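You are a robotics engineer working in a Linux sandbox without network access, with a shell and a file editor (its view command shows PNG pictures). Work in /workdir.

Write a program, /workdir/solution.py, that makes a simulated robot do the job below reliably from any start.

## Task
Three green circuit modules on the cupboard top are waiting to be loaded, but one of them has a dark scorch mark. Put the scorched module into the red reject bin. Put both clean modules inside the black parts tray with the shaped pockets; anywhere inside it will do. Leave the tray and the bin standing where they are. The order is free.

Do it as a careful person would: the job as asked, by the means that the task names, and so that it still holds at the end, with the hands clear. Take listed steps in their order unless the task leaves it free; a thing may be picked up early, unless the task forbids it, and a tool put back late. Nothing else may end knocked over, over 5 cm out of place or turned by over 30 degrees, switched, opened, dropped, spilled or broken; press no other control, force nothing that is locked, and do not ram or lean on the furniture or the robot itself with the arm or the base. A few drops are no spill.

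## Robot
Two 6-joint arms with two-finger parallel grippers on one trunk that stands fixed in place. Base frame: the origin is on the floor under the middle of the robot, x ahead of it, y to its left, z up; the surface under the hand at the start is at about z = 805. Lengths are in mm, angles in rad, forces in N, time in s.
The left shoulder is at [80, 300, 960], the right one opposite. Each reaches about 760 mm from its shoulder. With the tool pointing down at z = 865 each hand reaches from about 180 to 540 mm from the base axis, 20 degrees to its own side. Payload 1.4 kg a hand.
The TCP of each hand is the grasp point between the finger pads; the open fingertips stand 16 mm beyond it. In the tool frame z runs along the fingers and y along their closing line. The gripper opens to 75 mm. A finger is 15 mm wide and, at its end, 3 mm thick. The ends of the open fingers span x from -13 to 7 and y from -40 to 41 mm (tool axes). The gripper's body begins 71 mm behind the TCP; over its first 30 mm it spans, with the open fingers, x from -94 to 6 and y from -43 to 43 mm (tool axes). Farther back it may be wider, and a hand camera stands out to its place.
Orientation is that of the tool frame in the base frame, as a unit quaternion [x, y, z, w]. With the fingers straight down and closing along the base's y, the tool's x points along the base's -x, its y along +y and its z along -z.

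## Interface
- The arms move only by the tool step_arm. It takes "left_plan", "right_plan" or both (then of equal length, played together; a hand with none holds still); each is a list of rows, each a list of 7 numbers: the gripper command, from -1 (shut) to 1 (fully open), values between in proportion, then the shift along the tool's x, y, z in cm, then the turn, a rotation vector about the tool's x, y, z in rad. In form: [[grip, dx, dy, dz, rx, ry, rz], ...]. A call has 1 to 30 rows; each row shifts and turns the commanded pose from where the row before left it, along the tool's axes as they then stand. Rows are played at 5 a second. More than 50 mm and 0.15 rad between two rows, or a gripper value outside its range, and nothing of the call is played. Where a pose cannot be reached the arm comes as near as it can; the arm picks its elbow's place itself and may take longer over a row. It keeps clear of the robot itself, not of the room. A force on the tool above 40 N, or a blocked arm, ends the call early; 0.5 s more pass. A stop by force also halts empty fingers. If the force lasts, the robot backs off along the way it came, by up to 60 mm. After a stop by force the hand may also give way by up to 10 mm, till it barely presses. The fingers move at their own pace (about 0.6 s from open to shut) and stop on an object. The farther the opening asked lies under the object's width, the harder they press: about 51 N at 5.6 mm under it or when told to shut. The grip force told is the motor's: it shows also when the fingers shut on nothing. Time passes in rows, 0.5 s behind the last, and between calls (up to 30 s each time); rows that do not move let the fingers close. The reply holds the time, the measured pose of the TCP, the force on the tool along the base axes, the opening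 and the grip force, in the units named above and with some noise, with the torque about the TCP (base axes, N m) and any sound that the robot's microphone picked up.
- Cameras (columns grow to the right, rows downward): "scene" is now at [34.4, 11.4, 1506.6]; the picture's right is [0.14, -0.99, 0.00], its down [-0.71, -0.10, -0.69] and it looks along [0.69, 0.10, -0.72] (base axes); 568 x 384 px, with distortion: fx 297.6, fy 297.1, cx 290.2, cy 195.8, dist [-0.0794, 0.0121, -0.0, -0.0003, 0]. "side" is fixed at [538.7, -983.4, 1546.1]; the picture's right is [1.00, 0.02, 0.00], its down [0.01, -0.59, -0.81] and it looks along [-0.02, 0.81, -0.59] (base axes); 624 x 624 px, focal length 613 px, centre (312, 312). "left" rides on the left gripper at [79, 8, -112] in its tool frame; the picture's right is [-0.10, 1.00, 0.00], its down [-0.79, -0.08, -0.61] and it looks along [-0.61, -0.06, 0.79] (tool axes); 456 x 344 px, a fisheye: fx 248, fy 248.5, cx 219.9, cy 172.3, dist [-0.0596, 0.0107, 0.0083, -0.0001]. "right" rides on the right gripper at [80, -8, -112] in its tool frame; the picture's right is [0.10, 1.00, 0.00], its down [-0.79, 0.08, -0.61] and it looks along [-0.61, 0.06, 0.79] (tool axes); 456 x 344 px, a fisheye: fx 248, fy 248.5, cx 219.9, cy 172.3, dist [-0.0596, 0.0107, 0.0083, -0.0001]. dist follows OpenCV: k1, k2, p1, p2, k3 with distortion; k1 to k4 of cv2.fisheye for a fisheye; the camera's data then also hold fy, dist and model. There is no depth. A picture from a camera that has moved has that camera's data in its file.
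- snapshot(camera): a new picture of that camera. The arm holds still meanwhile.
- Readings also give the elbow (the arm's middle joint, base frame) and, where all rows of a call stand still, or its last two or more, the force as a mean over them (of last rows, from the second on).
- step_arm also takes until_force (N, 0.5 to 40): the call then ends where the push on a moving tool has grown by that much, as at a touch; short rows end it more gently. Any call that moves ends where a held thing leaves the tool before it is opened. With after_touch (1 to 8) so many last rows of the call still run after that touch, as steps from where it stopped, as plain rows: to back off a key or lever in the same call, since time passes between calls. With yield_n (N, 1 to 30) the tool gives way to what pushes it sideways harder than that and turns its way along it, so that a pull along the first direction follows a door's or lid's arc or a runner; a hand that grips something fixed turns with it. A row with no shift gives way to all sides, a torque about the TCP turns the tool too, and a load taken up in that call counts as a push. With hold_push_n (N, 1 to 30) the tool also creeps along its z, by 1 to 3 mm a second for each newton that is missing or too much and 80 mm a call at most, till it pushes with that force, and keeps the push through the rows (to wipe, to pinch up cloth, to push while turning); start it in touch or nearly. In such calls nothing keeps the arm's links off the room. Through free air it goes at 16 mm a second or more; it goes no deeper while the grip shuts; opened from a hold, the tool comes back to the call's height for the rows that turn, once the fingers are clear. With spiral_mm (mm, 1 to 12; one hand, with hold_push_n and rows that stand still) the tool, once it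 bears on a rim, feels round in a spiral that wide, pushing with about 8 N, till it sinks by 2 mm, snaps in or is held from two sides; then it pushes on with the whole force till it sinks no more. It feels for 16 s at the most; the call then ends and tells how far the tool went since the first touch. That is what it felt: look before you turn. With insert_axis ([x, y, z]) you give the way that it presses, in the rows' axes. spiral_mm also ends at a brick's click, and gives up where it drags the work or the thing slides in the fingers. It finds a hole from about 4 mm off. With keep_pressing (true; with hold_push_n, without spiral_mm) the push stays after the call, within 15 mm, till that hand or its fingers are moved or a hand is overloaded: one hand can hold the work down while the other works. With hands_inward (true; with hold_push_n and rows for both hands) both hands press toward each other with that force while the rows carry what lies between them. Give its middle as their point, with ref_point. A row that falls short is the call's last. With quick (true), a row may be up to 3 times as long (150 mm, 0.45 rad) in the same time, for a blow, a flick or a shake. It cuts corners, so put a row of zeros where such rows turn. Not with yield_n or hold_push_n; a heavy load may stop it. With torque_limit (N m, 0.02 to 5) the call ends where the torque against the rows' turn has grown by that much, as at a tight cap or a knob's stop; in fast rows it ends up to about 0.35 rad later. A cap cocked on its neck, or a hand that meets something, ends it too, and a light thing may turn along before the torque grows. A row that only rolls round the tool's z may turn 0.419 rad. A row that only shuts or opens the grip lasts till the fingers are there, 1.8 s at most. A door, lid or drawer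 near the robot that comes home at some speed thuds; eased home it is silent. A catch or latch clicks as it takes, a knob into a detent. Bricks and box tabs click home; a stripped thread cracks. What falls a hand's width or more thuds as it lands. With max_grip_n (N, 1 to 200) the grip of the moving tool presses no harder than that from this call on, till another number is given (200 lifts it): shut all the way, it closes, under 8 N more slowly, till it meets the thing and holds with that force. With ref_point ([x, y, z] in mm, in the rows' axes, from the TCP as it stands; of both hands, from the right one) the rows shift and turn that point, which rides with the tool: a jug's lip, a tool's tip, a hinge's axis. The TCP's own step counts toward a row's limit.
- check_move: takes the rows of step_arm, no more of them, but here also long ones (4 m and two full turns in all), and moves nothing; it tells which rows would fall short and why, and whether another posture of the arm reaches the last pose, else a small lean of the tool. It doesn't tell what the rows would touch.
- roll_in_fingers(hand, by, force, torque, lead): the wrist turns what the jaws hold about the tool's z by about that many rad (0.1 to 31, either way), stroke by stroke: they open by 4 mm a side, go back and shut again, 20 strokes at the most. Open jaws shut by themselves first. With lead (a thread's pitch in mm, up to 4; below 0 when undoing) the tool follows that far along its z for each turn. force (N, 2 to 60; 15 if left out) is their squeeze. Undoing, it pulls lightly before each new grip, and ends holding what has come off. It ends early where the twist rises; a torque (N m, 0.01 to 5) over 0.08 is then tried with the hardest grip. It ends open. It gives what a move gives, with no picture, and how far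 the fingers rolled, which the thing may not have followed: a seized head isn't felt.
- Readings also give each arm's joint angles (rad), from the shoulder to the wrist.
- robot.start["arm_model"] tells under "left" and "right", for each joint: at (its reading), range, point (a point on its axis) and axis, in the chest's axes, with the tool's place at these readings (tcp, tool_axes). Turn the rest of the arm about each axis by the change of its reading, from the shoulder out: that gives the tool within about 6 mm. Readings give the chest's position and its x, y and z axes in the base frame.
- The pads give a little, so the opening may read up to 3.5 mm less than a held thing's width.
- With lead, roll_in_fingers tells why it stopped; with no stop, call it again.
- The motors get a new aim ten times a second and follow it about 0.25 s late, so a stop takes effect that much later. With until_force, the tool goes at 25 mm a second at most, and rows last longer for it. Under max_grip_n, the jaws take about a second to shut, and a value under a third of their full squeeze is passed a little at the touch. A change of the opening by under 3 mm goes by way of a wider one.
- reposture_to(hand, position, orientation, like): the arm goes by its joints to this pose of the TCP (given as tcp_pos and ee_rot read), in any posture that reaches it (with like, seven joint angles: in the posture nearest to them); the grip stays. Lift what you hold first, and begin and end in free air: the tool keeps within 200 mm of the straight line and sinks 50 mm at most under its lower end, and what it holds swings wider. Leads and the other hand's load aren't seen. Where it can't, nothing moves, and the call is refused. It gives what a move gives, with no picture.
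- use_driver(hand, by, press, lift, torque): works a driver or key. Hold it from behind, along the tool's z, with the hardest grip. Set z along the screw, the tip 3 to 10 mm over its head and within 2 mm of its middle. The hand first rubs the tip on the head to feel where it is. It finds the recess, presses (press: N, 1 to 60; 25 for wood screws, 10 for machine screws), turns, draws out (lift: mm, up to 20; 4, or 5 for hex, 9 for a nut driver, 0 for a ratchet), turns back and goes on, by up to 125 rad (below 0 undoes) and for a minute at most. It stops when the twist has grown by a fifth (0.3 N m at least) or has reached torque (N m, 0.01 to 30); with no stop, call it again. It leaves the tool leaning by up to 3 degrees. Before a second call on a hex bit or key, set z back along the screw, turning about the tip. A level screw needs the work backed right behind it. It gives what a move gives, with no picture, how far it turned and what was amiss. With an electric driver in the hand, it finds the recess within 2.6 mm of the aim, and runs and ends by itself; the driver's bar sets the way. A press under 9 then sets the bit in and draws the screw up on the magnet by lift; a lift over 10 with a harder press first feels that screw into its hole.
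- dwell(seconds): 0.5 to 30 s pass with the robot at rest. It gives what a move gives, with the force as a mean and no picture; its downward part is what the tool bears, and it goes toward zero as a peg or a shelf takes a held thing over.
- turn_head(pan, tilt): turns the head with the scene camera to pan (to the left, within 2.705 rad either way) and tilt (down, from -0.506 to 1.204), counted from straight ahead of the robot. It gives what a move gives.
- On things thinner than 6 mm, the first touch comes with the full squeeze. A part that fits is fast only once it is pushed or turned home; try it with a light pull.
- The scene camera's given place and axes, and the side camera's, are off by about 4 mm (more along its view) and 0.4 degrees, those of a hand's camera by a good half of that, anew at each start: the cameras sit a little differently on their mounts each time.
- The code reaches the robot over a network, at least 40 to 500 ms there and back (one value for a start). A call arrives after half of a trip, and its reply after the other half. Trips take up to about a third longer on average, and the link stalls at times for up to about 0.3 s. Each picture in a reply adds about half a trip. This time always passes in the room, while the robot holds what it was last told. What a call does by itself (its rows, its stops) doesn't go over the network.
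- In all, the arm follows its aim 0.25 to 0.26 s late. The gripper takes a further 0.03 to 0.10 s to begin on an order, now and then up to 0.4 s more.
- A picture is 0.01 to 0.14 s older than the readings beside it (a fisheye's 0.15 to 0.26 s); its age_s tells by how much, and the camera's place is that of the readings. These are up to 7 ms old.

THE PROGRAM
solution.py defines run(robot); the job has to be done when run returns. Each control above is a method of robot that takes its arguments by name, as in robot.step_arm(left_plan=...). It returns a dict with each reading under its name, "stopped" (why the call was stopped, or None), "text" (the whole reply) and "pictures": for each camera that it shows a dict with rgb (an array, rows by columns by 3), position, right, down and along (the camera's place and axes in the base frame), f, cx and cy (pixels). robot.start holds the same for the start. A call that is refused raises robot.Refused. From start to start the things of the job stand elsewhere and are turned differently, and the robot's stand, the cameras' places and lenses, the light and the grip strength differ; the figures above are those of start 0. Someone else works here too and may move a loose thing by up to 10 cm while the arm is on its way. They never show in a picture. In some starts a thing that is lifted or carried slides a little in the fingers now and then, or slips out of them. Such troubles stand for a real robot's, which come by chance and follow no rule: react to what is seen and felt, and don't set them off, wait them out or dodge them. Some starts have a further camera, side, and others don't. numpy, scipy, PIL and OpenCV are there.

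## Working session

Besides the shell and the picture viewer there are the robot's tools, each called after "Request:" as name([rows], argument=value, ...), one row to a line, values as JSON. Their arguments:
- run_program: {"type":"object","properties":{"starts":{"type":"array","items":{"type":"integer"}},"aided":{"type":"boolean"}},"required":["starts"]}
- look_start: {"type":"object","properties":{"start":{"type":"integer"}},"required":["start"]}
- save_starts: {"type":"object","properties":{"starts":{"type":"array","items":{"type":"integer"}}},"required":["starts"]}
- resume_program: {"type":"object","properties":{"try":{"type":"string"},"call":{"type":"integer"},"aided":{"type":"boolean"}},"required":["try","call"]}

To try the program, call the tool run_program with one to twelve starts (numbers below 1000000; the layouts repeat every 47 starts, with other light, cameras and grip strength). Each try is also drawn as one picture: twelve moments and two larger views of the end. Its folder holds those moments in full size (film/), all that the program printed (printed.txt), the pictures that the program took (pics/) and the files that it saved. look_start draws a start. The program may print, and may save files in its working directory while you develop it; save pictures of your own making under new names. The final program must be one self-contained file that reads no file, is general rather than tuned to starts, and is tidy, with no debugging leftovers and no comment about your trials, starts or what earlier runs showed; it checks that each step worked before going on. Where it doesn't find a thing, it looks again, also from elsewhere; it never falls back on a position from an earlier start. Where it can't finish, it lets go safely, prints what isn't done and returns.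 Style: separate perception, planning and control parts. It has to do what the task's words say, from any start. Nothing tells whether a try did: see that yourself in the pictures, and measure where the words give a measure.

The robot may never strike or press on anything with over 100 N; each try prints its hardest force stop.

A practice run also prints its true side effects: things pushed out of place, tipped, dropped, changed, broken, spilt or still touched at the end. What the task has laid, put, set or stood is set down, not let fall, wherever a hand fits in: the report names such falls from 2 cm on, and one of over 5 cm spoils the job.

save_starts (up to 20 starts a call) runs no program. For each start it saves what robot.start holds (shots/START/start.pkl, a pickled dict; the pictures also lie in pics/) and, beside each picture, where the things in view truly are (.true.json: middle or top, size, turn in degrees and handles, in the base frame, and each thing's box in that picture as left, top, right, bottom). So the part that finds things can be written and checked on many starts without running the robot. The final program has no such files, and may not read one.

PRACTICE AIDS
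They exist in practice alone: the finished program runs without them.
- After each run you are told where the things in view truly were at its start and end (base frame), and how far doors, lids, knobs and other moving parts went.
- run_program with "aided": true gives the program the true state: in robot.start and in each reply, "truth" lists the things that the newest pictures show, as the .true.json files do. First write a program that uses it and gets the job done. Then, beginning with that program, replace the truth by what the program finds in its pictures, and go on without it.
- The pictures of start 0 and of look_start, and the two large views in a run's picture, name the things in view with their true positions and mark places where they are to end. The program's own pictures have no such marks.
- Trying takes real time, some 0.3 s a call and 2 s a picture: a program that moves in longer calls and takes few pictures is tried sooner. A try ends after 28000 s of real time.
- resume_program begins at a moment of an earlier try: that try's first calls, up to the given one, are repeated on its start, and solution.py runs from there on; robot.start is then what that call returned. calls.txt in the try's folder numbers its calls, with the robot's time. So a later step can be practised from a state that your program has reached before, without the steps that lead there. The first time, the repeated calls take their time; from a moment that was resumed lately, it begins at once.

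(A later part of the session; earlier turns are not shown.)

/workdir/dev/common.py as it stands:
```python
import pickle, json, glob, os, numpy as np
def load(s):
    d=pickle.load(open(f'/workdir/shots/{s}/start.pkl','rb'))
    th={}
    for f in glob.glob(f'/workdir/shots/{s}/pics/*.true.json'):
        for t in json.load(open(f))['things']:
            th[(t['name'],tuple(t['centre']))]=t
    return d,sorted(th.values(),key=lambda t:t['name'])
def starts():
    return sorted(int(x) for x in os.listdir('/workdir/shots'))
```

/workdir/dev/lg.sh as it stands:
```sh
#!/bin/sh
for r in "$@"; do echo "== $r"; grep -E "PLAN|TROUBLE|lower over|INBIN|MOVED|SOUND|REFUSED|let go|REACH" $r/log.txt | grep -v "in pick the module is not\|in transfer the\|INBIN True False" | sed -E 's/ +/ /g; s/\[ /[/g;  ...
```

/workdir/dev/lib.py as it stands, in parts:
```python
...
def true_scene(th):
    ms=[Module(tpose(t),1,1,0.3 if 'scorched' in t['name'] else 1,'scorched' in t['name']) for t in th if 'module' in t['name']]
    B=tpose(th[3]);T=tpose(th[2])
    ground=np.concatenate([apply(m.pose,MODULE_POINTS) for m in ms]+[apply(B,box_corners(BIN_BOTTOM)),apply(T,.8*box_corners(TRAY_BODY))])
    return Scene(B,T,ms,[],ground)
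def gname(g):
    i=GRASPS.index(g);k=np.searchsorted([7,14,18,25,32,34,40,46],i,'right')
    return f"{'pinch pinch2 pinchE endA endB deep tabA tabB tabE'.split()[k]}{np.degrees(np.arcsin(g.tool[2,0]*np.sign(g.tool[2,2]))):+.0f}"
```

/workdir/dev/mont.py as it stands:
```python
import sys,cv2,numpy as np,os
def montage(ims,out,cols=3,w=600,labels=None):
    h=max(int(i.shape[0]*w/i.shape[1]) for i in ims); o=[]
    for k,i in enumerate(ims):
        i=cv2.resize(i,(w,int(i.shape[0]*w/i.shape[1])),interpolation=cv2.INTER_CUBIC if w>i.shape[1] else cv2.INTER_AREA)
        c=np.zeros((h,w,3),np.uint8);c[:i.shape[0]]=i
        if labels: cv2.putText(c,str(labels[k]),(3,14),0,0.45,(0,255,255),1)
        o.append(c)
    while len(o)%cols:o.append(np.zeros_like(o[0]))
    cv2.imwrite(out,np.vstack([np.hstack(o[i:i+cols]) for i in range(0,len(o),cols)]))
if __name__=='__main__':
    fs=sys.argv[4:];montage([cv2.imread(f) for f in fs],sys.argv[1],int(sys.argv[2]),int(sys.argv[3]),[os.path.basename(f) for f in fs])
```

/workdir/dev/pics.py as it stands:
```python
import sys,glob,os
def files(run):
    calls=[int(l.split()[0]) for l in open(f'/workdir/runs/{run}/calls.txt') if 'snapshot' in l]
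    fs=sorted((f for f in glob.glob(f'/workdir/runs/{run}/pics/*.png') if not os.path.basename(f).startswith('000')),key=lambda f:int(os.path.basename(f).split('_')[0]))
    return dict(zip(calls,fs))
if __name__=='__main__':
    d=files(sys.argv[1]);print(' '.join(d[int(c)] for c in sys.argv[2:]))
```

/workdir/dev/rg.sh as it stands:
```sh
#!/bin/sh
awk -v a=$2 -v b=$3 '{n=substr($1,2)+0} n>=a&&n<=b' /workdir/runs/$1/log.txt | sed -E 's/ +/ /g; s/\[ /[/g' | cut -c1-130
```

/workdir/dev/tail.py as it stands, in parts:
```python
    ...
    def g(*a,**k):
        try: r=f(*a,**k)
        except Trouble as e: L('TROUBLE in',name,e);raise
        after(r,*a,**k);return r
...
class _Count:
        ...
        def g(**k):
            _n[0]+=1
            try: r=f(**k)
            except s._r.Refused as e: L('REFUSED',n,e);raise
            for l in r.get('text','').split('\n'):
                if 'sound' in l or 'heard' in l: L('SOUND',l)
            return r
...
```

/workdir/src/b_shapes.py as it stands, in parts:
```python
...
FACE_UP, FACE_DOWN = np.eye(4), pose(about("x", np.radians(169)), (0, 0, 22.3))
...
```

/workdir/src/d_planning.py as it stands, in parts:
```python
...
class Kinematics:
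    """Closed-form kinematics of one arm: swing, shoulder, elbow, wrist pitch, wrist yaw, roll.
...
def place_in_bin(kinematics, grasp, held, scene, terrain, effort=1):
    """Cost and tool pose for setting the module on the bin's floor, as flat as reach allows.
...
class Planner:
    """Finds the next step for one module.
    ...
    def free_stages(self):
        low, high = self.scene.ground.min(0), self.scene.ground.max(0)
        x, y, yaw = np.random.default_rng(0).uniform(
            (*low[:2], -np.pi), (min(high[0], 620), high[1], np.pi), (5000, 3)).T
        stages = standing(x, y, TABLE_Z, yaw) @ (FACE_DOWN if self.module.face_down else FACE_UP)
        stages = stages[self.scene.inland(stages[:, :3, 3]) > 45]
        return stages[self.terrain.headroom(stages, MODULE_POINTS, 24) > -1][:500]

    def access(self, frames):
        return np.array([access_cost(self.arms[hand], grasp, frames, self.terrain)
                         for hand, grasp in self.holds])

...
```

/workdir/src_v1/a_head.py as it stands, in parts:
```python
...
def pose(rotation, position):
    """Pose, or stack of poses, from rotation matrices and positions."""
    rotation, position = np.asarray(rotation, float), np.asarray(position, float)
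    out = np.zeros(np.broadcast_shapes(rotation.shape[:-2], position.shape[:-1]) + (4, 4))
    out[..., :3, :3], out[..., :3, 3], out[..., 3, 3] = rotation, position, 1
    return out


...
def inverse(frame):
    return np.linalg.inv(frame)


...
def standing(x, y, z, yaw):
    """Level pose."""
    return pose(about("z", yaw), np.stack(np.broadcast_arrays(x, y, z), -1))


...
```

```bash
cd /workdir && ls runs | tail -3 && sh dev/lg.sh runs/026_start21 && grep -A16 "PLAN Slide" runs/026_start21/log.txt | sed -E 's/ +/ /g' | cut -c1-130; grep -E "fingers m" runs/026_start21/log.txt; grep -B5 "TROUBLE in sight" runs/026_start21/log.txt | sed -E 's/ +/ /g' | cut -c1-130
```

```text
024_start21
025_start21
026_start21
== runs/026_start21
[8] left c [408 3 805 13 ] $4 pinch+0 None
[32] lower over 0.5568500185720495 pred [437 370 883] yaw 114 tilt 2 low 866 true ([440, 371, 887], 114, 1, [870, 903])
[39] right S [429 -143 805 177] $17 pinch2+0 None
[71] lower over 6.302707701646796 pred [650 -197 859] yaw -176 tilt 49 low 817 true ([651, -195, 851], -174, 46, [808, 894])
[76] INBIN True True
[80] Slide right c [653 -3 805 -92] $59 [-170 0 0] press [-49 -57 -65] [-7 -4 18]
[83] TROUBLE in sight not where it was seen
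[88] Slide left c [640 51 805 -95] $53 [-164 -44 0 ] press [17 51 -83] [-9 1 15]
[99] right c [470 3 805 -94] $39 pinch2+34 [449 37 805 143]
[123] lower over -0.9262995110193515 pred [453 43 819] yaw 143 tilt 4 low 801 true ([462, 44, 820], 143, 0, [805, 835])
[130] left c [456 39 805 142] $8 pinch2+12 None
[152] lower over -2.824674142672734 pred [549 282 883] yaw 115 tilt 1 low 868 true ([549, 280, 886], 115, 0, [871, 902])
[159] none
[80] PLAN Slide right c [653.8 -3.3 805. -92.1] $59 [-170. 0. 0.] press [-49.4 -57.2 -65.5] [-7.7 -4.3 18.2]
[82] move 36 [635.8 -0. 874.3] lag [-2.4 -1.1 -9.4] F [6.6, 5.4, -0.1] w 0.0
[83] align m0.15 s0.98 [ 25. -29. 24.2 -1.8 -6. 3.1]
[83] align m0.19 s0.57 [ -1.7 -6.4 -3.3 -0.7 -10.2 -4.5]
[83] TROUBLE in sight the module is not where it was seen
[84] move 4 [639.1 1.2 952.8] lag [1. 0.2 9.2] F [0.3, 0.7, -0.1] w 0.0
[85] move 30 [ 193.8 -522.1 1069.8] lag [ 0.6 -1.9 -0.6] F [-0.4, 0.5, -0.3] w 0.0
[88] containers 0.95 0.94
[88] SURVEY bin [ 658.9 -186.6 805. 2.3] tray [514.8 365.2 805. 68.6]
[88] wait [640.1 51.6 805. -95.1] m0.88 s1.00 sh0.98 t0
[88] load [436.3 370.8 865.8 114. ] m0.85 s1.00 sh0.89 t2
[88] PLAN Slide left c [640.1 51.6 805. -95.1] $53 [-164.2 -44. 0. ] press [ 17.7 51.9 -83.6] [-9.1 1.7 15.8]
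[89] move 30 [632.7 62.7 877.5] lag [-1.3 0.6 -6.7] F [5.5, -3.7, 0.3] w 0.1
[90] align m0.87 s0.77 [ 2.1 8.5 9.4 2.2 -0.1 0. ]
[90] align m0.87 s0.77 [-5.6 -7.3 9.4 2.2 -0.1 0. ]
[90] sight shift [ -6.7 4.8 -11.3] skew [ 0.2 -0.2 -1.3]
[91] move 3 [635.9 61.5 850.9] lag [ 1.2 -0.2 6.8] F [4.1, -2.7, 1.2] w 0.1
[92] move 1 [633.1 62.4 841.5] lag [-0.1 0.3 3.8] F [2.1, -0.4, 1.4] w 0.1
[92] settle err [-0.9 0.3 1.4] ang 0.5 lead [-0.8 0.1 -2.4] res 26
[93] move 8 [646.5 57.5 829.7] lag [13.3 -4.6 35.9] F [-2.0, 0.9, 5.9] w 0.1
[94] move 25 [472.2 4.5 825.9] lag [27.4 -7.2 32.1] F [5.8, -1.6, 4.0] w 0.1
[95] move 6 [445.1 16.4 874.3] lag [ 0.3 4.7 -8.4] F [-0.7, 2.6, -3.6] w 0.1
[96] move 28 [ 194.2 520. 1058.7] lag [3.4 1. 1.1] F [2.2, 3.7, 4.1] w 0.1
[99] containers 0.95 0.94
[99] SURVEY bin [ 658.8 -186.7 805. 2.3] tray [514.5 365.1 805. 68.5]
[99] wait [470.3 3.6 805. -94.8] m0.90 s1.00 sh0.97 t0
[99] load [436.3 370.7 865.9 114. ] m0.85 s1.00 sh0.88 t2
[99] PLAN Transfer right c [470.3 3.6 805. -94.8] $39 pinch2+34 [449.4 37. 805. 143.3]
[21]   fingers m0.88 [ 1.4  1.2 -1.   0.2  0.5 -0. ]
[25]   fingers m0.79 [ 0.3  1.1  3.2 -0.2  1.7  0.2]
[52]   fingers m0.78 [ 2.6  0.2 -1.2 -0.1  0.8  0.1]
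[56]   fingers m0.44 [  2.9  -0.5  10.7   0.1 -15.7   0.3]
[60]   fingers m0.44 [-1.2  0.  -1.8 -0.2 -2.2  0.4]
[112]   fingers m0.78 [ 0.5 -0.5  1.4  0.   0.4  0.2]
[116]   fingers m0.84 [ 3.2  0.4 -0.2  0.2 -1.9 -0.2]
[142]   fingers m0.82 [-0.4  1.2 -2.5  0.1 -0.7 -0.2]
[146]   fingers m0.83 [-0.5  0.3  0.2 -0.   0.4 -0.1]
[80] load [436.3 370.8 865.8 114. ] m0.85 s1.00 sh0.90 t2
[80] PLAN Slide right c [653.8 -3.3 805. -92.1] $59 [-170. 0. 0.] press [-49.4 -57.2 -65.5] [-7.7 -4.3 18.2]
[82] move 36 [635.8 -0. 874.3] lag [-2.4 -1.1 -9.4] F [6.6, 5.4, -0.1] w 0.0
[83] align m0.15 s0.98 [ 25. -29. 24.2 -1.8 -6. 3.1]
[83] align m0.19 s0.57 [ -1.7 -6.4 -3.3 -0.7 -10.2 -4.5]
[83] TROUBLE in sight the module is not where it was seen
```

```bash
cd /workdir && python3 dev/mont.py view/g.png 3 600 $(python3 dev/pics.py 026_start21 52 56 83)
```

```text
(no output)
```

View /workdir/view/g.png

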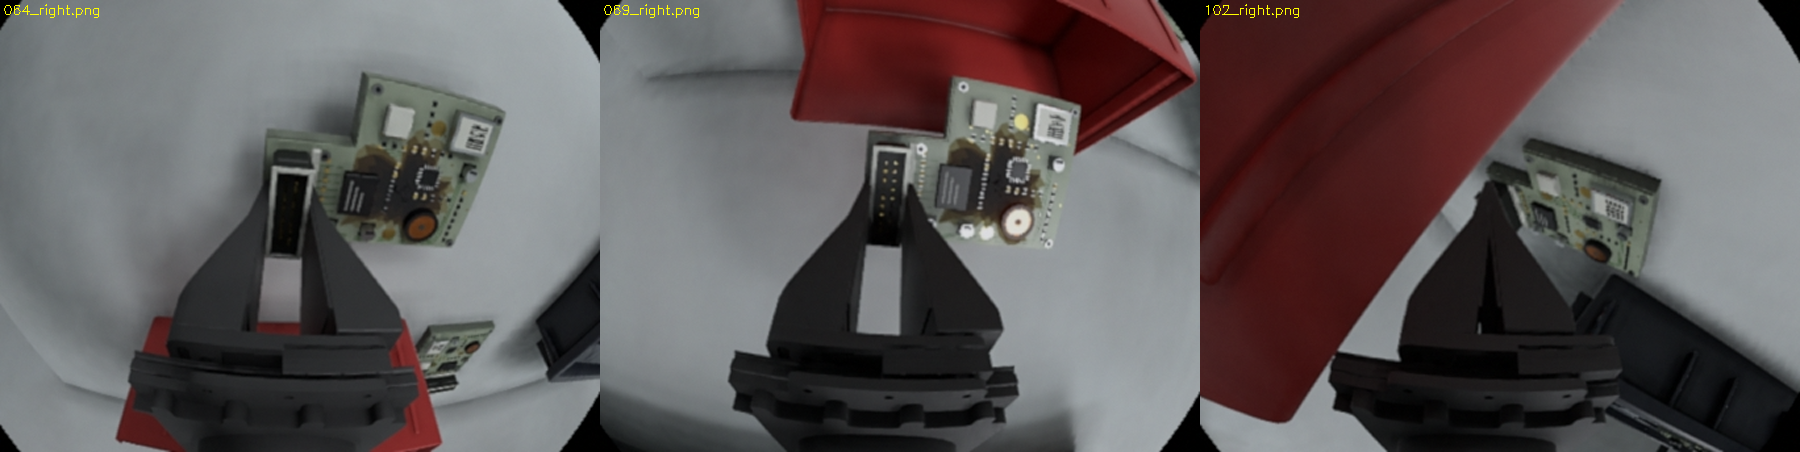

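Request:
resume_program(try="016_start21", call=57, aided=true)

```text
start 21: the program ran to its end; ended at 388 s after 160 calls; force stops 0; side effects: none; picture: runs/027_start21/film.png
truly, at the start (base frame, mm): scorched control module middle [433.0, -142.0, 820.0], turned 177.0 degrees; red reject bin middle [660.0, -184.0, 867.0], turned 3.0 degrees; control module middle [412.0, 5.0, 820.0], turned 13.0 degrees; high parts tray middle [517.0, 371.0, 847.0], turned 69.0 degrees; control module middle [658.0, -2.0, 820.0], turned -92.0 degrees
truly, at the end (base frame, mm): scorched control module middle [684.0, -199.0, 818.0], turned 49.0 degrees; red reject bin middle [661.0, -184.0, 867.0], turned 3.0 degrees; control module middle [439.0, 373.0, 886.0], turned 115.0 degrees; high parts tray middle [517.0, 371.0, 847.0], turned 69.0 degrees; control module middle [547.0, 278.0, 886.0], turned 115.0 degrees
All three modules are sorted.
```

Request:
resume_program(try="016_start15", call=28, aided=true)

```text
start 15: the program ran to its end; ended at 285 s after 140 calls; force stops 0; side effects: none; picture: runs/028_start15/film.png
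truly, at the start (base frame, mm): scorched control module middle [391.0, -288.0, 820.0], turned 54.0 degrees; red reject bin middle [549.0, -469.0, 867.0], turned -88.0 degrees; control module middle [369.0, -120.0, 820.0], turned -110.0 degrees; high parts tray middle [597.0, 214.0, 847.0], turned -89.0 degrees; control module middle [569.0, -161.0, 820.0], turned 57.0 degrees
truly, at the end (base frame, mm): scorched control module middle [528.0, -472.0, 824.0], turned -90.0 degrees; red reject bin middle [549.0, -469.0, 867.0], turned -88.0 degrees; control module middle [570.0, 265.0, 880.0], turned 135.0 degrees; high parts tray middle [597.0, 214.0, 847.0], turned -89.0 degrees; control module middle [526.0, 131.0, 886.0], turned 57.0 degrees
All three modules are sorted.
```

```bash
cd /workdir && sh dev/lg.sh runs/027_* runs/028_*
```

```text
== runs/027_start21
[8] right S [487 -201 823 -115] $131 tabB+24 [468 58 827 -28]
[32] lower over 3.0929149859168774 pred [472 59 816] yaw -15 tilt 170 low 808 true ([474, 50, 814], -30, 171, [790, 838])
[33] REACH time: 150 left_tcp_pos: [197, 514, 1068] left_ee_rot: [-0.472, 0.861, 0.092, 0.166] left_contact_force: [1, 1, 1] left_mean force: [0.68, 1
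[39] left S [473 50 823 -48] $95 tabE-12 None
[68] lower over 15.913959575752074 pred [654 -179 882] yaw 50 tilt 92 low 820 true ([658, -177, 871], 60, 93, [808, 935])
[76] INBIN True True
[80] Slide right c [653 -3 805 -92] $60 [-164 44 0 ] press [-43 -58 -68] [-6 -8 17]
[94] right c [486 36 805 -90] $48 pinch2+42 [473 64 805 152]
[124] lower over -1.3609372999259222 pred [479 70 821] yaw 153 tilt 4 low 803 true ([485, 74, 820], 154, 0, [805, 835])
[131] left c [479 71 805 152] $6 pinch2+12 None
[153] lower over -1.7444840480254697 pred [548 282 882] yaw 115 tilt 2 low 866 true ([547, 278, 887], 115, 1, [871, 903])
[160] none
== runs/028_start15
[8] right c [426 -218 825 92] $44 tabE-12 [402 -140 827 23]
[31] lower over -0.014722807586053932 pred [405 -140 812] yaw 39 tilt 171 low 803 true ([408, -141, 814], 22, 171, [790, 838])
[38] left c [409 -142 827 -2] $14 tabA+34 None
[61] lower over 7.172674876386054 pred [574 267 883] yaw 122 tilt 166 low 874 true ([571, 265, 880], 134, 169, [853, 907])
[68] right S [391 -292 805 53] $14 pinch-12 None
[100] lower over -2.805206037362268 pred [526 -479 840] yaw -89 tilt 22 low 804 true ([526, -466, 840], -90, 18, [809, 871])
[105] INBIN True True
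[109] right c [572 -164 805 57] $36 pinch+42 None
[133] lower over 5.267582639854254 pred [534 128 892 ] yaw 57 tilt 2 low 875 true ([529, 129, 887], 57, 1, [871, 902])
[140] none
```

```bash
cd /workdir/dev && grep -m1 -A3 SURVEY ../runs/027_start21/log.txt; cat > t20.py <<'E'
from lib import *
arms={'left':Kinematics(1),'right':Kinematics(-1)}
sc=true_scene(load(21)[1]);m=[m for m in sc.waiting if m.scorched][0];m.pose=standing(487,-201,805,-1)@FACE_DOWN;sc.waiting=[m,max(sc.waiting,key=lambda m:m.pose[0,3])];p=Planner(arms,sc,m,Counter())
print(' '.join(f'{h[0]}{gname(g)}:{o:.0f}/{place_in_bin(arms[h],g,inverse(g.tool),sc,p.terrain)[0]:.0f}' for (h,g),o in zip(p.holds,p.onward)))
st=p.free_stages();print(len(st),np.isfinite(p.access(st)).sum(1))
E
python3 t20.py; sh rg.sh 027_start21 30 35
```

```text
[8] SURVEY bin [ 659.4 -186.7  805.     2.1] tray [514.7 365.2 805.   68.6]
[8]    wait [ 487.3 -201.3  823.8 -115.5] m0.91 s1.00 sh1.04 t174
[8]    wait [653.8  -3.3 805.  -92.1] m0.87 s1.00 sh0.97 t0
[8]    load [438.5 374.2 865.5 114.5] m0.85 s1.00 sh0.90 t1
ltabA-12:47/170 ltabA+0:44/inf ltabA+12:44/inf ltabA+24:45/inf ltabA+34:48/inf ltabA+42:52/inf ltabB-12:52/inf ltabB+0:50/inf ltabB+12:44/inf ltabB+24:45/inf ltabB+34:49/inf ltabB+42:52/inf ltabE-12:57/96 ltabE+0:54/161 rtabA-12:17/15 rtabA+0:17/17 rtabA+12:41/40 rtabA+24:44/150 rtabA+34:48/inf rtabA+42:52/inf rtabB-12:41/inf rtabB+0:39/inf rtabB+12:41/inf rtabB+24:44/inf rtabB+34:48/inf rtabB+42:52/93 rtabE-12:26/15 rtabE+0:26/16
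418 [ 59  81 123 138 153 158  54  79 115 149 154 124  57  74  87  98 140 184 186 183  83 134 196 201 208 205  84  92]
[30] move 2 [436.5 28.1 839. ] lag [10.1 7.6 26.6] F [5.7, 4.1, 9.4] w 53.3
[31] move 1 [436.8 27.5 839.5] lag [10.4 7. 17.1] F [7.6, 6.4, 4.3] w 53.3
[32] lower over 3.0929149859168774 pred [472.8 59. 816.7] yaw -15 tilt 170 low 808 true ([474.0, 50.0, 814.0], -30.0, 171, [790.0,
[33] REACH time: 150.2 left_tcp_pos: [197.5, 514.0, 1068.2] left_ee_rot: [-0.472, 0.861, 0.092, 0.166] left_contact_force: [1.6, 1
[33] move 2 [436.4 28.3 839.8] lag [10. 7.8 17.4] F [2.7, 2.0, 1.2] w 66.4
[34] move 3 [432.8 23.5 860. ] lag [-1.2 -1.2 -5.2] F [8.5, 7.0, 0.1] w 66.4
[35] move 3 [429.5 20.2 900.7] lag [-4.5 -4.5 -9.5] F [-3.5, -2.9, -3.1] w 66.4
```

Request:
run_program(starts=[22,23,24,25,26,27,28,29,30,31,32,33], aided=true)

```text
start 22: the program ran to its end; ended at 197 s after 123 calls; force stops 0; side effects: none; picture: runs/029_start22/film.png
truly, at the start (base frame, mm): scorched control module middle [363.0, -63.0, 820.0], turned -85.0 degrees; red reject bin middle [678.0, -174.0, 867.0], turned -161.0 degrees; control module middle [377.0, 105.0, 820.0], turned -88.0 degrees; high parts tray middle [537.0, 425.0, 847.0], turned -107.0 degrees; control module middle [633.0, 73.0, 820.0], turned -2.0 degrees
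truly, at the end (base frame, mm): scorched control module middle [685.0, -156.0, 824.0], turned -160.0 degrees; red reject bin middle [678.0, -174.0, 867.0], turned -161.0 degrees; control module middle [455.0, 395.0, 886.0], turned 119.0 degrees; high parts tray middle [537.0, 425.0, 847.0], turned -107.0 degrees; control module middle [614.0, 446.0, 886.0], turned 27.0 degrees
All three modules are sorted.

start 23: the program ran to its end; ended at 451 s after 291 calls; force stops 0; side effects: none; picture: runs/029_start23/film.png
truly, at the start (base frame, mm): scorched control module middle [545.0, -234.0, 820.0], turned -110.0 degrees; red reject bin middle [763.0, -243.0, 867.0], turned 121.0 degrees; control module middle [449.0, -63.0, 820.0], turned -88.0 degrees; high parts tray middle [570.0, 258.0, 847.0], turned 174.0 degrees; control module middle [587.0, -49.0, 820.0], turned 179.0 degrees
truly, at the end (base frame, mm): red reject bin middle [764.0, -249.0, 867.0], turned 124.0 degrees; control module middle [503.0, 200.0, 886.0], turned 40.0 degrees; high parts tray middle [570.0, 258.0, 847.0], turned 174.0 degrees; control module middle [546.0, 318.0, 886.0], turned -157.0 degrees
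Looking again: the module is not where it was seen.
Looking again: the right arm stopped: stopped in row 2 (right hand): the held thing left the tool; the commanded pose is now the measured one.
Looking again: the right arm stopped: stopped in row 8 (right hand): the held thing left the tool; the commanded pose is now the measured one.
Looking again: the right arm stopped: stopped in row 1 (right hand): the held thing left the tool; the commanded pose is now the measured one.
All three modules are sorted.

start 24: the program ran to its end; ended at 228 s after 145 calls; force stops 0; side effects: none; picture: runs/029_start24/film.png
truly, at the start (base frame, mm): scorched control module middle [381.0, -380.0, 820.0], turned -66.0 degrees; red reject bin middle [613.0, -379.0, 867.0], turned 127.0 degrees; control module middle [312.0, -177.0, 820.0], turned 170.0 degrees; high parts tray middle [526.0, 211.0, 847.0], turned -7.0 degrees; control module middle [464.0, -154.0, 820.0], turned -76.0 degrees
truly, at the end (base frame, mm): red reject bin middle [613.0, -379.0, 867.0], turned 127.0 degrees; control module middle [454.0, 210.0, 886.0], turned 125.0 degrees; high parts tray middle [526.0, 211.0, 847.0], turned -7.0 degrees; control module middle [579.0, 260.0, 886.0], turned 21.0 degrees
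truly, parts that move: right stock cupboard door turns from 0 (shut) to 88 (open) degrees: 0 at the start, 0 to 0 on the way, 0 at the end
All three modules are sorted.

start 25: the program ran to its end; ended at 392 s after 233 calls; force stops 0; side effects: none; picture: runs/029_start25/film.png
truly, at the start (base frame, mm): scorched control module middle [391.0, -174.0, 820.0], turned 127.0 degrees; red reject bin middle [661.0, -200.0, 867.0], turned -2.0 degrees; control module middle [479.0, -11.0, 820.0], turned -153.0 degrees; high parts tray middle [492.0, 360.0, 847.0], turned -67.0 degrees; control module middle [694.0, -7.0, 820.0], turned -80.0 degrees
truly, at the end (base frame, mm): scorched control module middle [657.0, -236.0, 824.0], turned -178.0 degrees; red reject bin middle [661.0, -200.0, 867.0], turned -2.0 degrees; control module middle [467.0, 308.0, 886.0], turned -110.0 degrees; high parts tray middle [492.0, 360.0, 847.0], turned -67.0 degrees; control module middle [487.0, 442.0, 886.0], turned 74.0 degrees
truly, parts that move: right stock cupboard door turns from 0 (shut) to 88 (open) degrees: 0 at the start, 0 to 0 on the way, 0 at the end
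Looking again: the fingers did not shut on the module as planned.
Looking again: the module is not in the fingers as it should be.
Looking again: the module is out of reach for this grasp.
All three modules are sorted.

start 26: the program ran to its end; ended at 197 s after 140 calls; force stops 0; side effects: none; picture: runs/029_start26/film.png
truly, at the start (base frame, mm): scorched control module middle [383.0, -400.0, 820.0], turned 82.0 degrees; red reject bin middle [634.0, -415.0, 867.0], turned -49.0 degrees; control module middle [402.0, -143.0, 820.0], turned -172.0 degrees; high parts tray middle [504.0, 247.0, 847.0], turned 96.0 degrees; control module middle [636.0, -174.0, 820.0], turned -68.0 degrees
truly, at the end (base frame, mm): scorched control module middle [619.0, -426.0, 824.0], turned 137.0 degrees; red reject bin middle [634.0, -415.0, 867.0], turned -49.0 degrees; control module middle [449.0, 178.0, 886.0], turned -147.0 degrees; high parts tray middle [504.0, 247.0, 847.0], turned 96.0 degrees; control module middle [504.0, 302.0, 886.0], turned 46.0 degrees
truly, parts that move: right stock cupboard door turns from 0 (shut) to 88 (open) degrees: 0 at the start, 0 to 0 on the way, 0 at the end
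All three modules are sorted.

start 27: the program ran to its end; ended at 391 s after 243 calls; force stops 0; side effects: scorched control module was let fall 4 cm into its place; picture: runs/029_start27/film.png
truly, at the start (base frame, mm): scorched control module middle [385.0, -267.0, 820.0], turned -101.0 degrees; red reject bin middle [747.0, -351.0, 867.0], turned -26.0 degrees; control module middle [482.0, -126.0, 820.0], turned -92.0 degrees; high parts tray middle [562.0, 244.0, 847.0], turned -88.0 degrees; control module middle [623.0, -91.0, 820.0], turned 171.0 degrees
truly, at the end (base frame, mm): scorched control module middle [728.0, -392.0, 824.0], turned -131.0 degrees; red reject bin middle [747.0, -351.0, 867.0], turned -26.0 degrees; control module middle [488.0, 191.0, 886.0], turned 139.0 degrees; high parts tray middle [562.0, 244.0, 847.0], turned -88.0 degrees; control module middle [576.0, 299.0, 886.0], turned -137.0 degrees
Looking again: the module is not where it was seen.
Looking again: the module is not in the fingers as it should be.
Looking again: the module is not in the fingers as it should be.
All three modules are sorted.

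start 28: the program ran to its end; ended at 317 s after 208 calls; force stops 0; side effects: none; picture: runs/029_start28/film.png
truly, at the start (base frame, mm): scorched control module middle [434.0, -322.0, 820.0], turned -47.0 degrees; red reject bin middle [677.0, -400.0, 867.0], turned 65.0 degrees; control module middle [359.0, -93.0, 820.0], turned -176.0 degrees; high parts tray middle [506.0, 261.0, 847.0], turned -20.0 degrees; control module middle [633.0, -99.0, 820.0], turned 9.0 degrees
truly, at the end (base frame, mm): scorched control module middle [673.0, -398.0, 824.0], turned -144.0 degrees; red reject bin middle [677.0, -400.0, 867.0], turned 65.0 degrees; control module middle [448.0, 221.0, 886.0], turned -67.0 degrees; high parts tray middle [506.0, 261.0, 847.0], turned -20.0 degrees; control module middle [580.0, 330.0, 886.0], turned 34.0 degrees
truly, parts that move: right stock cupboard door turns from 0 (shut) to 88 (open) degrees: 0 at the start, 0 to 0 on the way, 0 at the end
Looking again: the module is not where it was seen.
Looking again: the module is not in the fingers as it should be.
All three modules are sorted.

start 29: the program ran to its end; ended at 266 s after 156 calls; force stops 0; side effects: none; picture: runs/029_start29/film.png
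truly, at the start (base frame, mm): scorched control module middle [450.0, -218.0, 820.0], turned -145.0 degrees; red reject bin middle [743.0, -362.0, 867.0], turned 86.0 degrees; control module middle [523.0, -68.0, 820.0], turned 1.0 degrees; high parts tray middle [708.0, 277.0, 847.0], turned 171.0 degrees; control module middle [718.0, -85.0, 820.0], turned -87.0 degrees
truly, at the end (base frame, mm): scorched control module middle [756.0, -371.0, 824.0], turned -130.0 degrees; red reject bin middle [743.0, -362.0, 867.0], turned 86.0 degrees; control module middle [658.0, 326.0, 886.0], turned 42.0 degrees; high parts tray middle [708.0, 277.0, 847.0], turned 171.0 degrees; control module middle [614.0, 191.0, 886.0], turned 63.0 degrees
All three modules are sorted.

start 30: the program ran to its end; ended at 388 s after 217 calls; force stops 0; side effects: none; picture: runs/029_start30/film.png
truly, at the start (base frame, mm): scorched control module middle [398.0, -262.0, 820.0], turned -36.0 degrees; red reject bin middle [759.0, -178.0, 867.0], turned -160.0 degrees; control module middle [428.0, -32.0, 820.0], turned -82.0 degrees; high parts tray middle [617.0, 277.0, 847.0], turned -88.0 degrees; control module middle [566.0, -42.0, 820.0], turned -164.0 degrees
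truly, at the end (base frame, mm): scorched control module middle [747.0, -151.0, 824.0], turned -163.0 degrees; red reject bin middle [759.0, -178.0, 867.0], turned -160.0 degrees; control module middle [549.0, 215.0, 887.0], turned 140.0 degrees; high parts tray middle [617.0, 277.0, 847.0], turned -88.0 degrees; control module middle [607.0, 358.0, 886.0], turned 49.0 degrees
truly, parts that move: right stock cupboard door turns from 0 (shut) to 88 (open) degrees: 0 at the start, 0 to 0 on the way, 0 at the end
Looking again: the module is out of reach for this grasp.
Looking again: the module is not in the fingers as it should be.
All three modules are sorted.

start 31: the program ran to its end; ended at 258 s after 142 calls; force stops 0; side effects: mod was dropped, not set down; scorched control module was let fall 8 cm into its place; picture: runs/029_start31/film.png
truly, at the start (base frame, mm): scorched control module middle [438.0, -86.0, 820.0], turned 175.0 degrees; red reject bin middle [745.0, -290.0, 867.0], turned 12.0 degrees; control module middle [525.0, 105.0, 820.0], turned 60.0 degrees; high parts tray middle [525.0, 396.0, 847.0], turned -2.0 degrees; control module middle [682.0, 25.0, 820.0], turned 107.0 degrees
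truly, at the end (base frame, mm): scorched control module middle [629.0, -179.0, 838.0], turned -28.0 degrees; red reject bin middle [745.0, -290.0, 867.0], turned 12.0 degrees; control module middle [455.0, 351.0, 886.0], turned 136.0 degrees; high parts tray middle [525.0, 396.0, 847.0], turned -2.0 degrees; control module middle [563.0, 429.0, 886.0], turned 146.0 degrees
Looking again: the right arm stopped: stopped in row 13 (right hand): the held thing left the tool; the commanded pose is now the measured one.
Looking again: the module is not in the fingers as it should be.
Looking again: the module is not where it was seen.
Not done: the scorched module is not seen in the reject bin.

start 32: the program ran to its end; ended at 201 s after 127 calls; force stops 0; side effects: none; picture: runs/029_start32/film.png
truly, at the start (base frame, mm): scorched control module middle [391.0, -97.0, 820.0], turned 120.0 degrees; red reject bin middle [702.0, -40.0, 867.0], turned 92.0 degrees; control module middle [397.0, 156.0, 820.0], turned -2.0 degrees; high parts tray middle [538.0, 469.0, 847.0], turned -9.0 degrees; control module middle [655.0, 149.0, 820.0], turned 174.0 degrees
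truly, at the end (base frame, mm): scorched control module middle [717.0, -41.0, 824.0], turned -94.0 degrees; red reject bin middle [702.0, -39.0, 867.0], turned 92.0 degrees; control module middle [482.0, 481.0, 886.0], turned 127.0 degrees; high parts tray middle [538.0, 469.0, 847.0], turned -9.0 degrees; control module middle [585.0, 374.0, 885.0], turned -142.0 degrees
truly, parts that move: middle stock cupboard door turns from 0 (shut) to 88 (open) degrees: 0 at the start, 0 to 0 on the way, 0 at the end
Looking again: the module is not where it was seen.
All three modules are sorted.

start 33: the program ran to its end; ended at 270 s after 173 calls; force stops 0; side effects: none; picture: runs/029_start33/film.png
truly, at the start (base frame, mm): scorched control module middle [467.0, -296.0, 820.0], turned 74.0 degrees; red reject bin middle [683.0, -329.0, 867.0], turned -40.0 degrees; control module middle [369.0, -92.0, 820.0], turned -72.0 degrees; high parts tray middle [571.0, 319.0, 847.0], turned 158.0 degrees; control module middle [745.0, -96.0, 820.0], turned -64.0 degrees
truly, at the end (base frame, mm): scorched control module middle [679.0, -352.0, 824.0], turned 137.0 degrees; red reject bin middle [683.0, -329.0, 867.0], turned -40.0 degrees; control module middle [518.0, 284.0, 886.0], turned 27.0 degrees; high parts tray middle [571.0, 319.0, 847.0], turned 158.0 degrees; control module middle [586.0, 399.0, 886.0], turned 25.0 degrees
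Looking again: the module is not where it was seen.
All three modules are sorted.
```

```bash
cd /workdir && sh dev/lg.sh runs/029_* | grep -v "INBIN True True\|none$" | sed -E 's/(lower over -?[0-9]+)\.[0-9]+/\1/'
```

```text
== runs/029_start22
[8] right S [359 -56 805 -85] $18 pinch2+0 None
[41] lower over 2 pred [669 -149 865] yaw -153 tilt 49 low 811 true ([669, -156, 865], -144, 48, [809, 920])
[50] left c [375 111 805 -88] $4 pinch+0 None
[80] lower over -8 pred [445 400 876 ] yaw 119 tilt 1 low 860 true ([454, 393, 887], 119, 8, [863, 911])
[87] left c [630 78 805 -2] $14 pinch+34 None
[116] lower over -0 pred [610 451 887 ] yaw 27 tilt 3 low 870 true ([614, 446, 888], 27, 2, [871, 905])
== runs/029_start23
[8] right c [448 -62 805 -87] $33 pinch2+12 [451 -84 805 107]
[12] TROUBLE in sight not where it was seen
[15] let go
[19] right c [448 -62 805 -87] $37 endA+12 [457 -54 805 25]
[31] TROUBLE in follow the right arm stopped: stopped in row 2 (right hand): the held thing left the tool; the commanded pose is now the measured one
[31] TROUBLE in pick the right arm stopped: stopped in row 2 (right hand): the held thing left the tool; the commanded pose is now the measured one
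[35] let go
[39] right c [452 -61 805 -87] $40 endA+24 [457 -54 805 25]
[63] lower over 2 pred [461 -53 820 ] yaw 26 tilt 4 low 800 true ([471, -54, 822], 26, 3, [804, 841])
[70] left c [468 -55 805 28 ] $6 pinch+12 None
[93] lower over 3 pred [506 200 885 ] yaw 40 tilt 1 low 869 true ([507, 200, 887], 40, 2, [871, 904])
[100] right S [543 -233 805 -109] $91 endA+24 [475 -152 805 -38]
[127] lower over 1 pred [481 -151 821 ] yaw -39 tilt 2 low 804 true ([488, -162, 822], -40, 2, [805, 838])
[134] right S [486 -162 805 -40 ] $45 pinchE+0 None
[151] TROUBLE in follow the right arm stopped: stopped in row 8 (right hand): the held thing left the tool; the commanded pose is now the measured one
[155] let go
[160] right S [471 -145 805 -37] $36 pinchE-12 None
[175] TROUBLE in follow the right arm stopped: stopped in row 1 (right hand): the held thing left the tool; the commanded pose is now the measured one
[179] let go
[184] right S [459 -140 805 -36] $48 pinch2-25 None
[213] lower over 16 pred [757 -269 893] yaw -62 tilt 64 low 824 true ([750, -265, 879], -46, 64, [809, 949])
[222] right c [585 -48 805 178] $47 pinch2+34 [484 -36 805 164]
[250] lower over -2 pred [490 -33 818] yaw 165 tilt 2 low 802 true ([493, -37, 821], 166, 1, [804, 838])
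[257] left c [492 -36 805 165] $14 pinch2+34 None
[284] lower over -3 pred [547 324 883] yaw -157 tilt 0 low 868 true ([546, 318, 886], -157, 0, [871, 901])
== runs/029_start24
[8] left c [308 -176 805 169] $19 pinch2+42 None
[36] lower over 6 pred [475 230 893] yaw 126 tilt 5 low 874 true ([461, 213, 887], 127, 1, [871, 903])
[43] right S [375 -378 805 -66] $17 pinch2-25 None
[73] lower over -3 pred [607 -364 847] yaw 114 tilt 42 low 806 true ([609, -363, 849], 112, 38, [805, 893])
[82] right c [458 -153 805 -75] $33 pinch+0 [362 -147 805 2]
[104] lower over 7 pred [361 -145 822] yaw 3 tilt 0 low 807 true ([366, -146, 820], 2, 0, [805, 835])
[111] left c [361 -146 805 1] $9 pinch+12 None
[138] lower over -0 pred [585 278 887] yaw 21 tilt 0 low 872 true ([579, 260, 889], 21, 4, [870, 909])
== runs/029_start25
[8] right S [383 -176 805 126] $16 pinch2+0 None
[20] TROUBLE in pick the fingers did not shut on the module as planned
[23] let go
[27] right S [385 -175 805 126] $18 pinch2-12 None
[47] TROUBLE in check_hold not in the fingers as it should be
[56] lower over 1 pred [386 -174 822] yaw 127 tilt 1 low 807 true ([394, -173, 821], 127, 1, [805, 838])
[59] let go
[63] right S [387 -173 805 127 ] $18 pinch2+12 None
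[91] lower over -0 pred [653 -232 851] yaw -176 tilt 28 low 809 true ([652, -232, 848], -174, 24, [809, 887])
[100] left c [471 -13 805 -153] $15 pinch-25 None
[127] lower over -1 pred [461 302 883] yaw -111 tilt 2 low 866 true ([470, 306, 886], -110, 0, [871, 901])
[135] Slide left c [684 -11 805 -80] $74 [-140 0 0] press [-53 -54 -64] [-6 -17 18]
[146] Slide right c [684 -11 805 -80] $86 [-140 0 0] press [-60 -57 -54] [-15 -18 19 ]
[159] right c [527 -14 805 -79] $49 endA+34 [434 -56 805 22]
[162] TROUBLE in pick out of reach for this grasp
[165] let go
[169] right c [527 -14 805 -79] $51 endA+42 [434 -56 805 22]
[193] lower over 2 pred [437 -50 819] yaw 22 tilt 3 low 801 true ([458, -55, 821], 24, 1, [804, 837])
[194] REACH time: 337 left_tcp_pos: [198, 515, 1067] left_ee_rot: [-0.472, 0.86, 0.094, 0.171] left_contact_force: [-0, -0, -0] left_mean force: [0.54
[200] left c [449 -57 805 23] $6 pinch+12 None
[226] lower over -0 pred [478 442 886] yaw 74 tilt 1 low 871 true ([489, 442, 887], 74, 1, [871, 903])
== runs/029_start26
[8] right S [377 -393 805 82] $11 pinch2+12 None
[37] lower over -3 pred [615 -416 838] yaw 137 tilt 15 low 808 true ([617, -423, 836], 138, 12, [809, 864])
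[46] right c [397 -136 805 -172] $27 pinch2+42 None
[70] lower over 4 pred [445 190 889] yaw -147 tilt 4 low 871 true ([449, 178, 888], -147, 4, [869, 907])
[71] REACH time: 98 left_tcp_pos: [198, 513, 1068] left_ee_rot: [-0.468, 0.862, 0.093, 0.171] left_contact_force: [0, -0, 0] left_mean force: [0.29, 0
[77] right c [630 -167 805 -67] $54 endA+42 [383 -115 805 19]
[101] lower over -7 pred [386 -113 811] yaw 18 tilt 2 low 795 true ([391, -125, 820], 18, 0, [805, 835])
[109] left c [382 -120 805 21] $5 pinch+0 None
[133] lower over -4 pred [501 316 881] yaw 46 tilt 0 low 866 true ([506, 300, 888], 46, 2, [871, 905])
== runs/029_start27
[8] right S [384 -271 805 -101] $37 pinchE-25 None
[13] TROUBLE in sight not where it was seen
[16] let go
[20] right S [384 -271 805 -101] $44 pinchE-12 None
[33] TROUBLE in check_hold not in the fingers as it should be
[34] TROUBLE in follow the right arm stopped: stopped in row 1 (right hand): the held thing left the tool; the commanded pose is now the measured one
[34] TROUBLE in let_go the right arm stopped: stopped in row 1 (right hand): the held thing left the tool; the commanded pose is now the measured one
[38] let go
[43] right S [384 -266 805 -100] $40 pinch2+12 None
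[76] lower over 10 pred [728 -401 877] yaw -131 tilt 45 low 817 true ([722, -398, 870], -122, 44, [811, 929])
[85] right c [483 -129 805 -92] $33 pinch2+12 [414 -111 805 117]
[108] lower over -5 pred [424 -102 819] yaw 118 tilt 4 low 800 true ([420, -95, 820], 118, 0, [805, 836])
[109] REACH time: 196 left_tcp_pos: [196, 514, 1068] left_ee_rot: [-0.472, 0.861, 0.095, 0.168] left_contact_force: [-0, 0, 0] left_mean force: [0.09,
[115] left c [422 -97 805 117] $9 pinch2+24 None
[141] lower over -4 pred [488 185 881] yaw 139 tilt 1 low 865 true ([488, 191, 886], 139, 1, [870, 902])
[148] right c [626 -94 805 170] $54 pinch2+34 [389 -190 805 -62]
[162] TROUBLE in check_hold not in the fingers as it should be
[170] lower over 13 pred [636 -92 833] yaw 170 tilt 3 low 816 true ([631, -90, 820], 171, 0, [805, 835])
[173] let go
[177] right c [634 -94 805 170] $58 pinch2+42 [496 -132 805 141]
[201] lower over -4 pred [502 -130 816] yaw 142 tilt 2 low 800 true ([496, -122, 820], 142, 0, [805, 835])
[208] left c [494 -129 805 141] $20 pinch2+42 None
[236] lower over -3 pred [579 295 882] yaw -138 tilt 1 low 866 true ([576, 299, 886], -137, 0, [871, 901])
== runs/029_start28
[8] left c [359 -91 805 -176] $13 pinch2+34 None
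[10] TROUBLE in sight not where it was seen
[13] let go
[17] right c [403 -148 805 -176] $28 pinch2+0 [365 -104 805 -43]
[41] lower over 3 pred [365 -104 820] yaw -44 tilt 3 low 802 true ([374, -103, 822], -44, 2, [805, 838])
[49] left c [375 -100 805 -44] $5 pinch+12 None
[72] lower over 2 pred [446 224 884] yaw -66 tilt 1 low 868 true ([448, 221, 886], -67, 0, [871, 901])
[79] right S [434 -322 805 -47 ] $32 pinch+34 None
[92] TROUBLE in check_hold not in the fingers as it should be
[93] TROUBLE in follow the right arm stopped: stopped in row 1 (right hand): the held thing left the tool; the commanded pose is now the measured one
[93] TROUBLE in let_go the right arm stopped: stopped in row 1 (right hand): the held thing left the tool; the commanded pose is now the measured one
[97] let go
[101] right S [425 -323 805 -46] $36 pinch2-25 None
[131] lower over 8 pred [651 -398 874] yaw -125 tilt 64 low 813 true ([643, -402, 869], -108, 62, [809, 930])
[140] right c [635 -97 805 9] $49 pinch+42 [471 -50 805 29 ]
[165] lower over 0 pred [481 -44 820] yaw 29 tilt 4 low 803 true ([481, -49, 821], 30, 1, [805, 837])
[172] left c [482 -47 805 29] $10 pinch+24 None
[201] lower over -3 pred [578 332 884] yaw 34 tilt 3 low 866 true ([579, 331, 888], 34, 4, [868, 907])
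== runs/029_start29
[8] right S [449 -217 805 -144] $52 pinchE+12 None
[35] lower over 10 pred [737 -374 880] yaw -122 tilt 57 low 816 true ([740, -371, 873], -107, 55, [809, 937])
[45] left c [521 -68 805 1 ] $15 pinch+34 None
[69] lower over -1 pred [657 331 884] yaw 41 tilt 0 low 869 true ([659, 326, 887], 42, 1, [871, 902])
[76] Slide right c [716 -84 805 -86] $64 [-164 -44 0 ] press [-0 -70 -71] [-10 -4 15]
[88] right c [540 -131 805 -79] $64 endA+24 [474 -87 805 28]
[117] lower over -2 pred [478 -88 819] yaw 28 tilt 2 low 802 true ([486, -94, 820], 27, 0, [805, 835])
[124] left c [484 -93 805 27] $27 pinch2-25 None
[148] lower over 2 pred [615 198 887] yaw 63 tilt 0 low 872 true ([614, 192, 889], 63, 2, [871, 907])
== runs/029_start30
[8] right S [391 -258 805 -35] $58 pinchE-25 None
[37] lower over 9 pred [740 -152 886] yaw -109 tilt 80 low 818 true ([743, -153, 878], -68, 80, [809, 946])
[46] left c [421 -28 805 -81] $10 pinch+12 None
[48] TROUBLE in pick out of reach for this grasp
[51] let go
[55] right c [421 -28 805 -81] $36 pinch2+12 [404 -38 805 143]
[81] lower over -3 pred [407 -31 819] yaw 143 tilt 3 low 801 true ([414, -36, 820], 143, 0, [805, 835])
[88] left c [408 -32 805 143] $9 pinch2+24 None
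[101] TROUBLE in check_hold not in the fingers as it should be
[110] lower over -0 pred [410 -34 819] yaw 143 tilt 1 low 804 true ([413, -38, 820], 143, 0, [805, 836])
[113] let go
[117] left c [408 -31 805 142] $13 pinch2+34 None
[141] lower over -3 pred [540 217 882] yaw 139 tilt 2 low 866 true ([549, 218, 887], 139, 3, [869, 905])
[148] right c [559 -38 805 -164] $53 pinch2+34 [417 -93 805 -52]
[172] lower over -1 pred [419 -89 817] yaw -53 tilt 2 low 800 true ([429, -100, 820], -52, 0, [805, 836])
[180] left c [422 -96 805 -52] $14 pinch+34 None
[210] lower over -3 pred [597 357 883] yaw 49 tilt 2 low 866 true ([606, 358, 890], 49, 5, [869, 911])
== runs/029_start31
[8] right S [440 -93 805 174] $45 pinchE+0 None
[22] TROUBLE in follow the right arm stopped: stopped in row 13 (right hand): the held thing left the tool; the commanded pose is now the measured one
[26] let go
[30] left c [527 97 805 60] $4 pinch2+0 None
[49] TROUBLE in check_hold not in the fingers as it should be
[50] TROUBLE in follow the left arm stopped: stopped in row 2 (left hand): the held thing left the tool; the commanded pose is now the measured one
[50] TROUBLE in let_go the left arm stopped: stopped in row 2 (left hand): the held thing left the tool; the commanded pose is now the measured one
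[54] let go
[59] left c [523 99 805 60] $5 pinch2+12 None
[84] lower over -2 pred [454 362 882] yaw 136 tilt 3 low 865 true ([455, 351, 889], 135, 4, [869, 909])
[91] Slide left c [685 16 805 107] $50 [-170 0 0] press [10 65 -75] [-2 -5 15]
[94] TROUBLE in sight not where it was seen
[99] Slide right c [685 16 805 107] $53 [-164 44 0 ] press [-4 74 -67 ] [-9 -2 15]
[110] left c [498 69 805 104] $14 pinch2+12 None
[135] lower over -0 pred [565 449 881] yaw 146 tilt 2 low 865 true ([562, 429, 887], 146, 2, [870, 903])
== runs/029_start32
[8] right S [392 -92 805 119] $33 pinchE-12 None
[12] TROUBLE in sight not where it was seen
[15] let go
[19] left c [399 164 805 -2] $5 pinch+0 None
[49] lower over 3 pred [486 500 891] yaw 127 tilt 2 low 875 true ([484, 482, 889], 127, 3, [870, 908])
[56] right S [465 -30 805 120] $36 pinchE-25 None
[84] lower over 3 pred [685 -39 872] yaw -104 tilt 80 low 810 true ([680, -49, 872], -69, 76, [809, 934])
[93] left c [662 156 805 173] $21 pinch2+42 None
[120] lower over -3 pred [590 389 882] yaw -143 tilt 1 low 866 true ([581, 374, 886], -142, 1, [870, 902])
== runs/029_start33
[8] left c [368 -99 805 -72] $9 pinch+24 None
[38] lower over -6 pred [524 283 880] yaw 27 tilt 3 low 863 true ([517, 283, 888], 27, 4, [869, 907])
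[45] right S [466 -304 805 74] $19 pinch+24 None
[50] TROUBLE in sight not where it was seen
[53] let go
[57] right S [473 -381 805 67] $18 pinch2-12 None
[85] lower over 1 pred [668 -352 850 ] yaw 140 tilt 41 low 809 true ([670, -346, 850], 138, 41, [806, 894])
[95] Slide right c [743 -105 805 -63] $68 [-170 0 0] press [-23 71 -65] [-10 -17 16]
[107] right c [558 -108 805 -61] $51 endA+34 [502 -81 805 2]
[135] lower over -0 pred [502 -79 818 ] yaw 2 tilt 2 low 801 true ([505, -70, 820], 2, 0, [805, 835])
[142] left c [504 -78 805 1] $11 pinch+24 None
[166] lower over 3 pred [587 396 889] yaw 25 tilt 1 low 873 true ([586, 399, 887], 26, 1, [870, 904])
```

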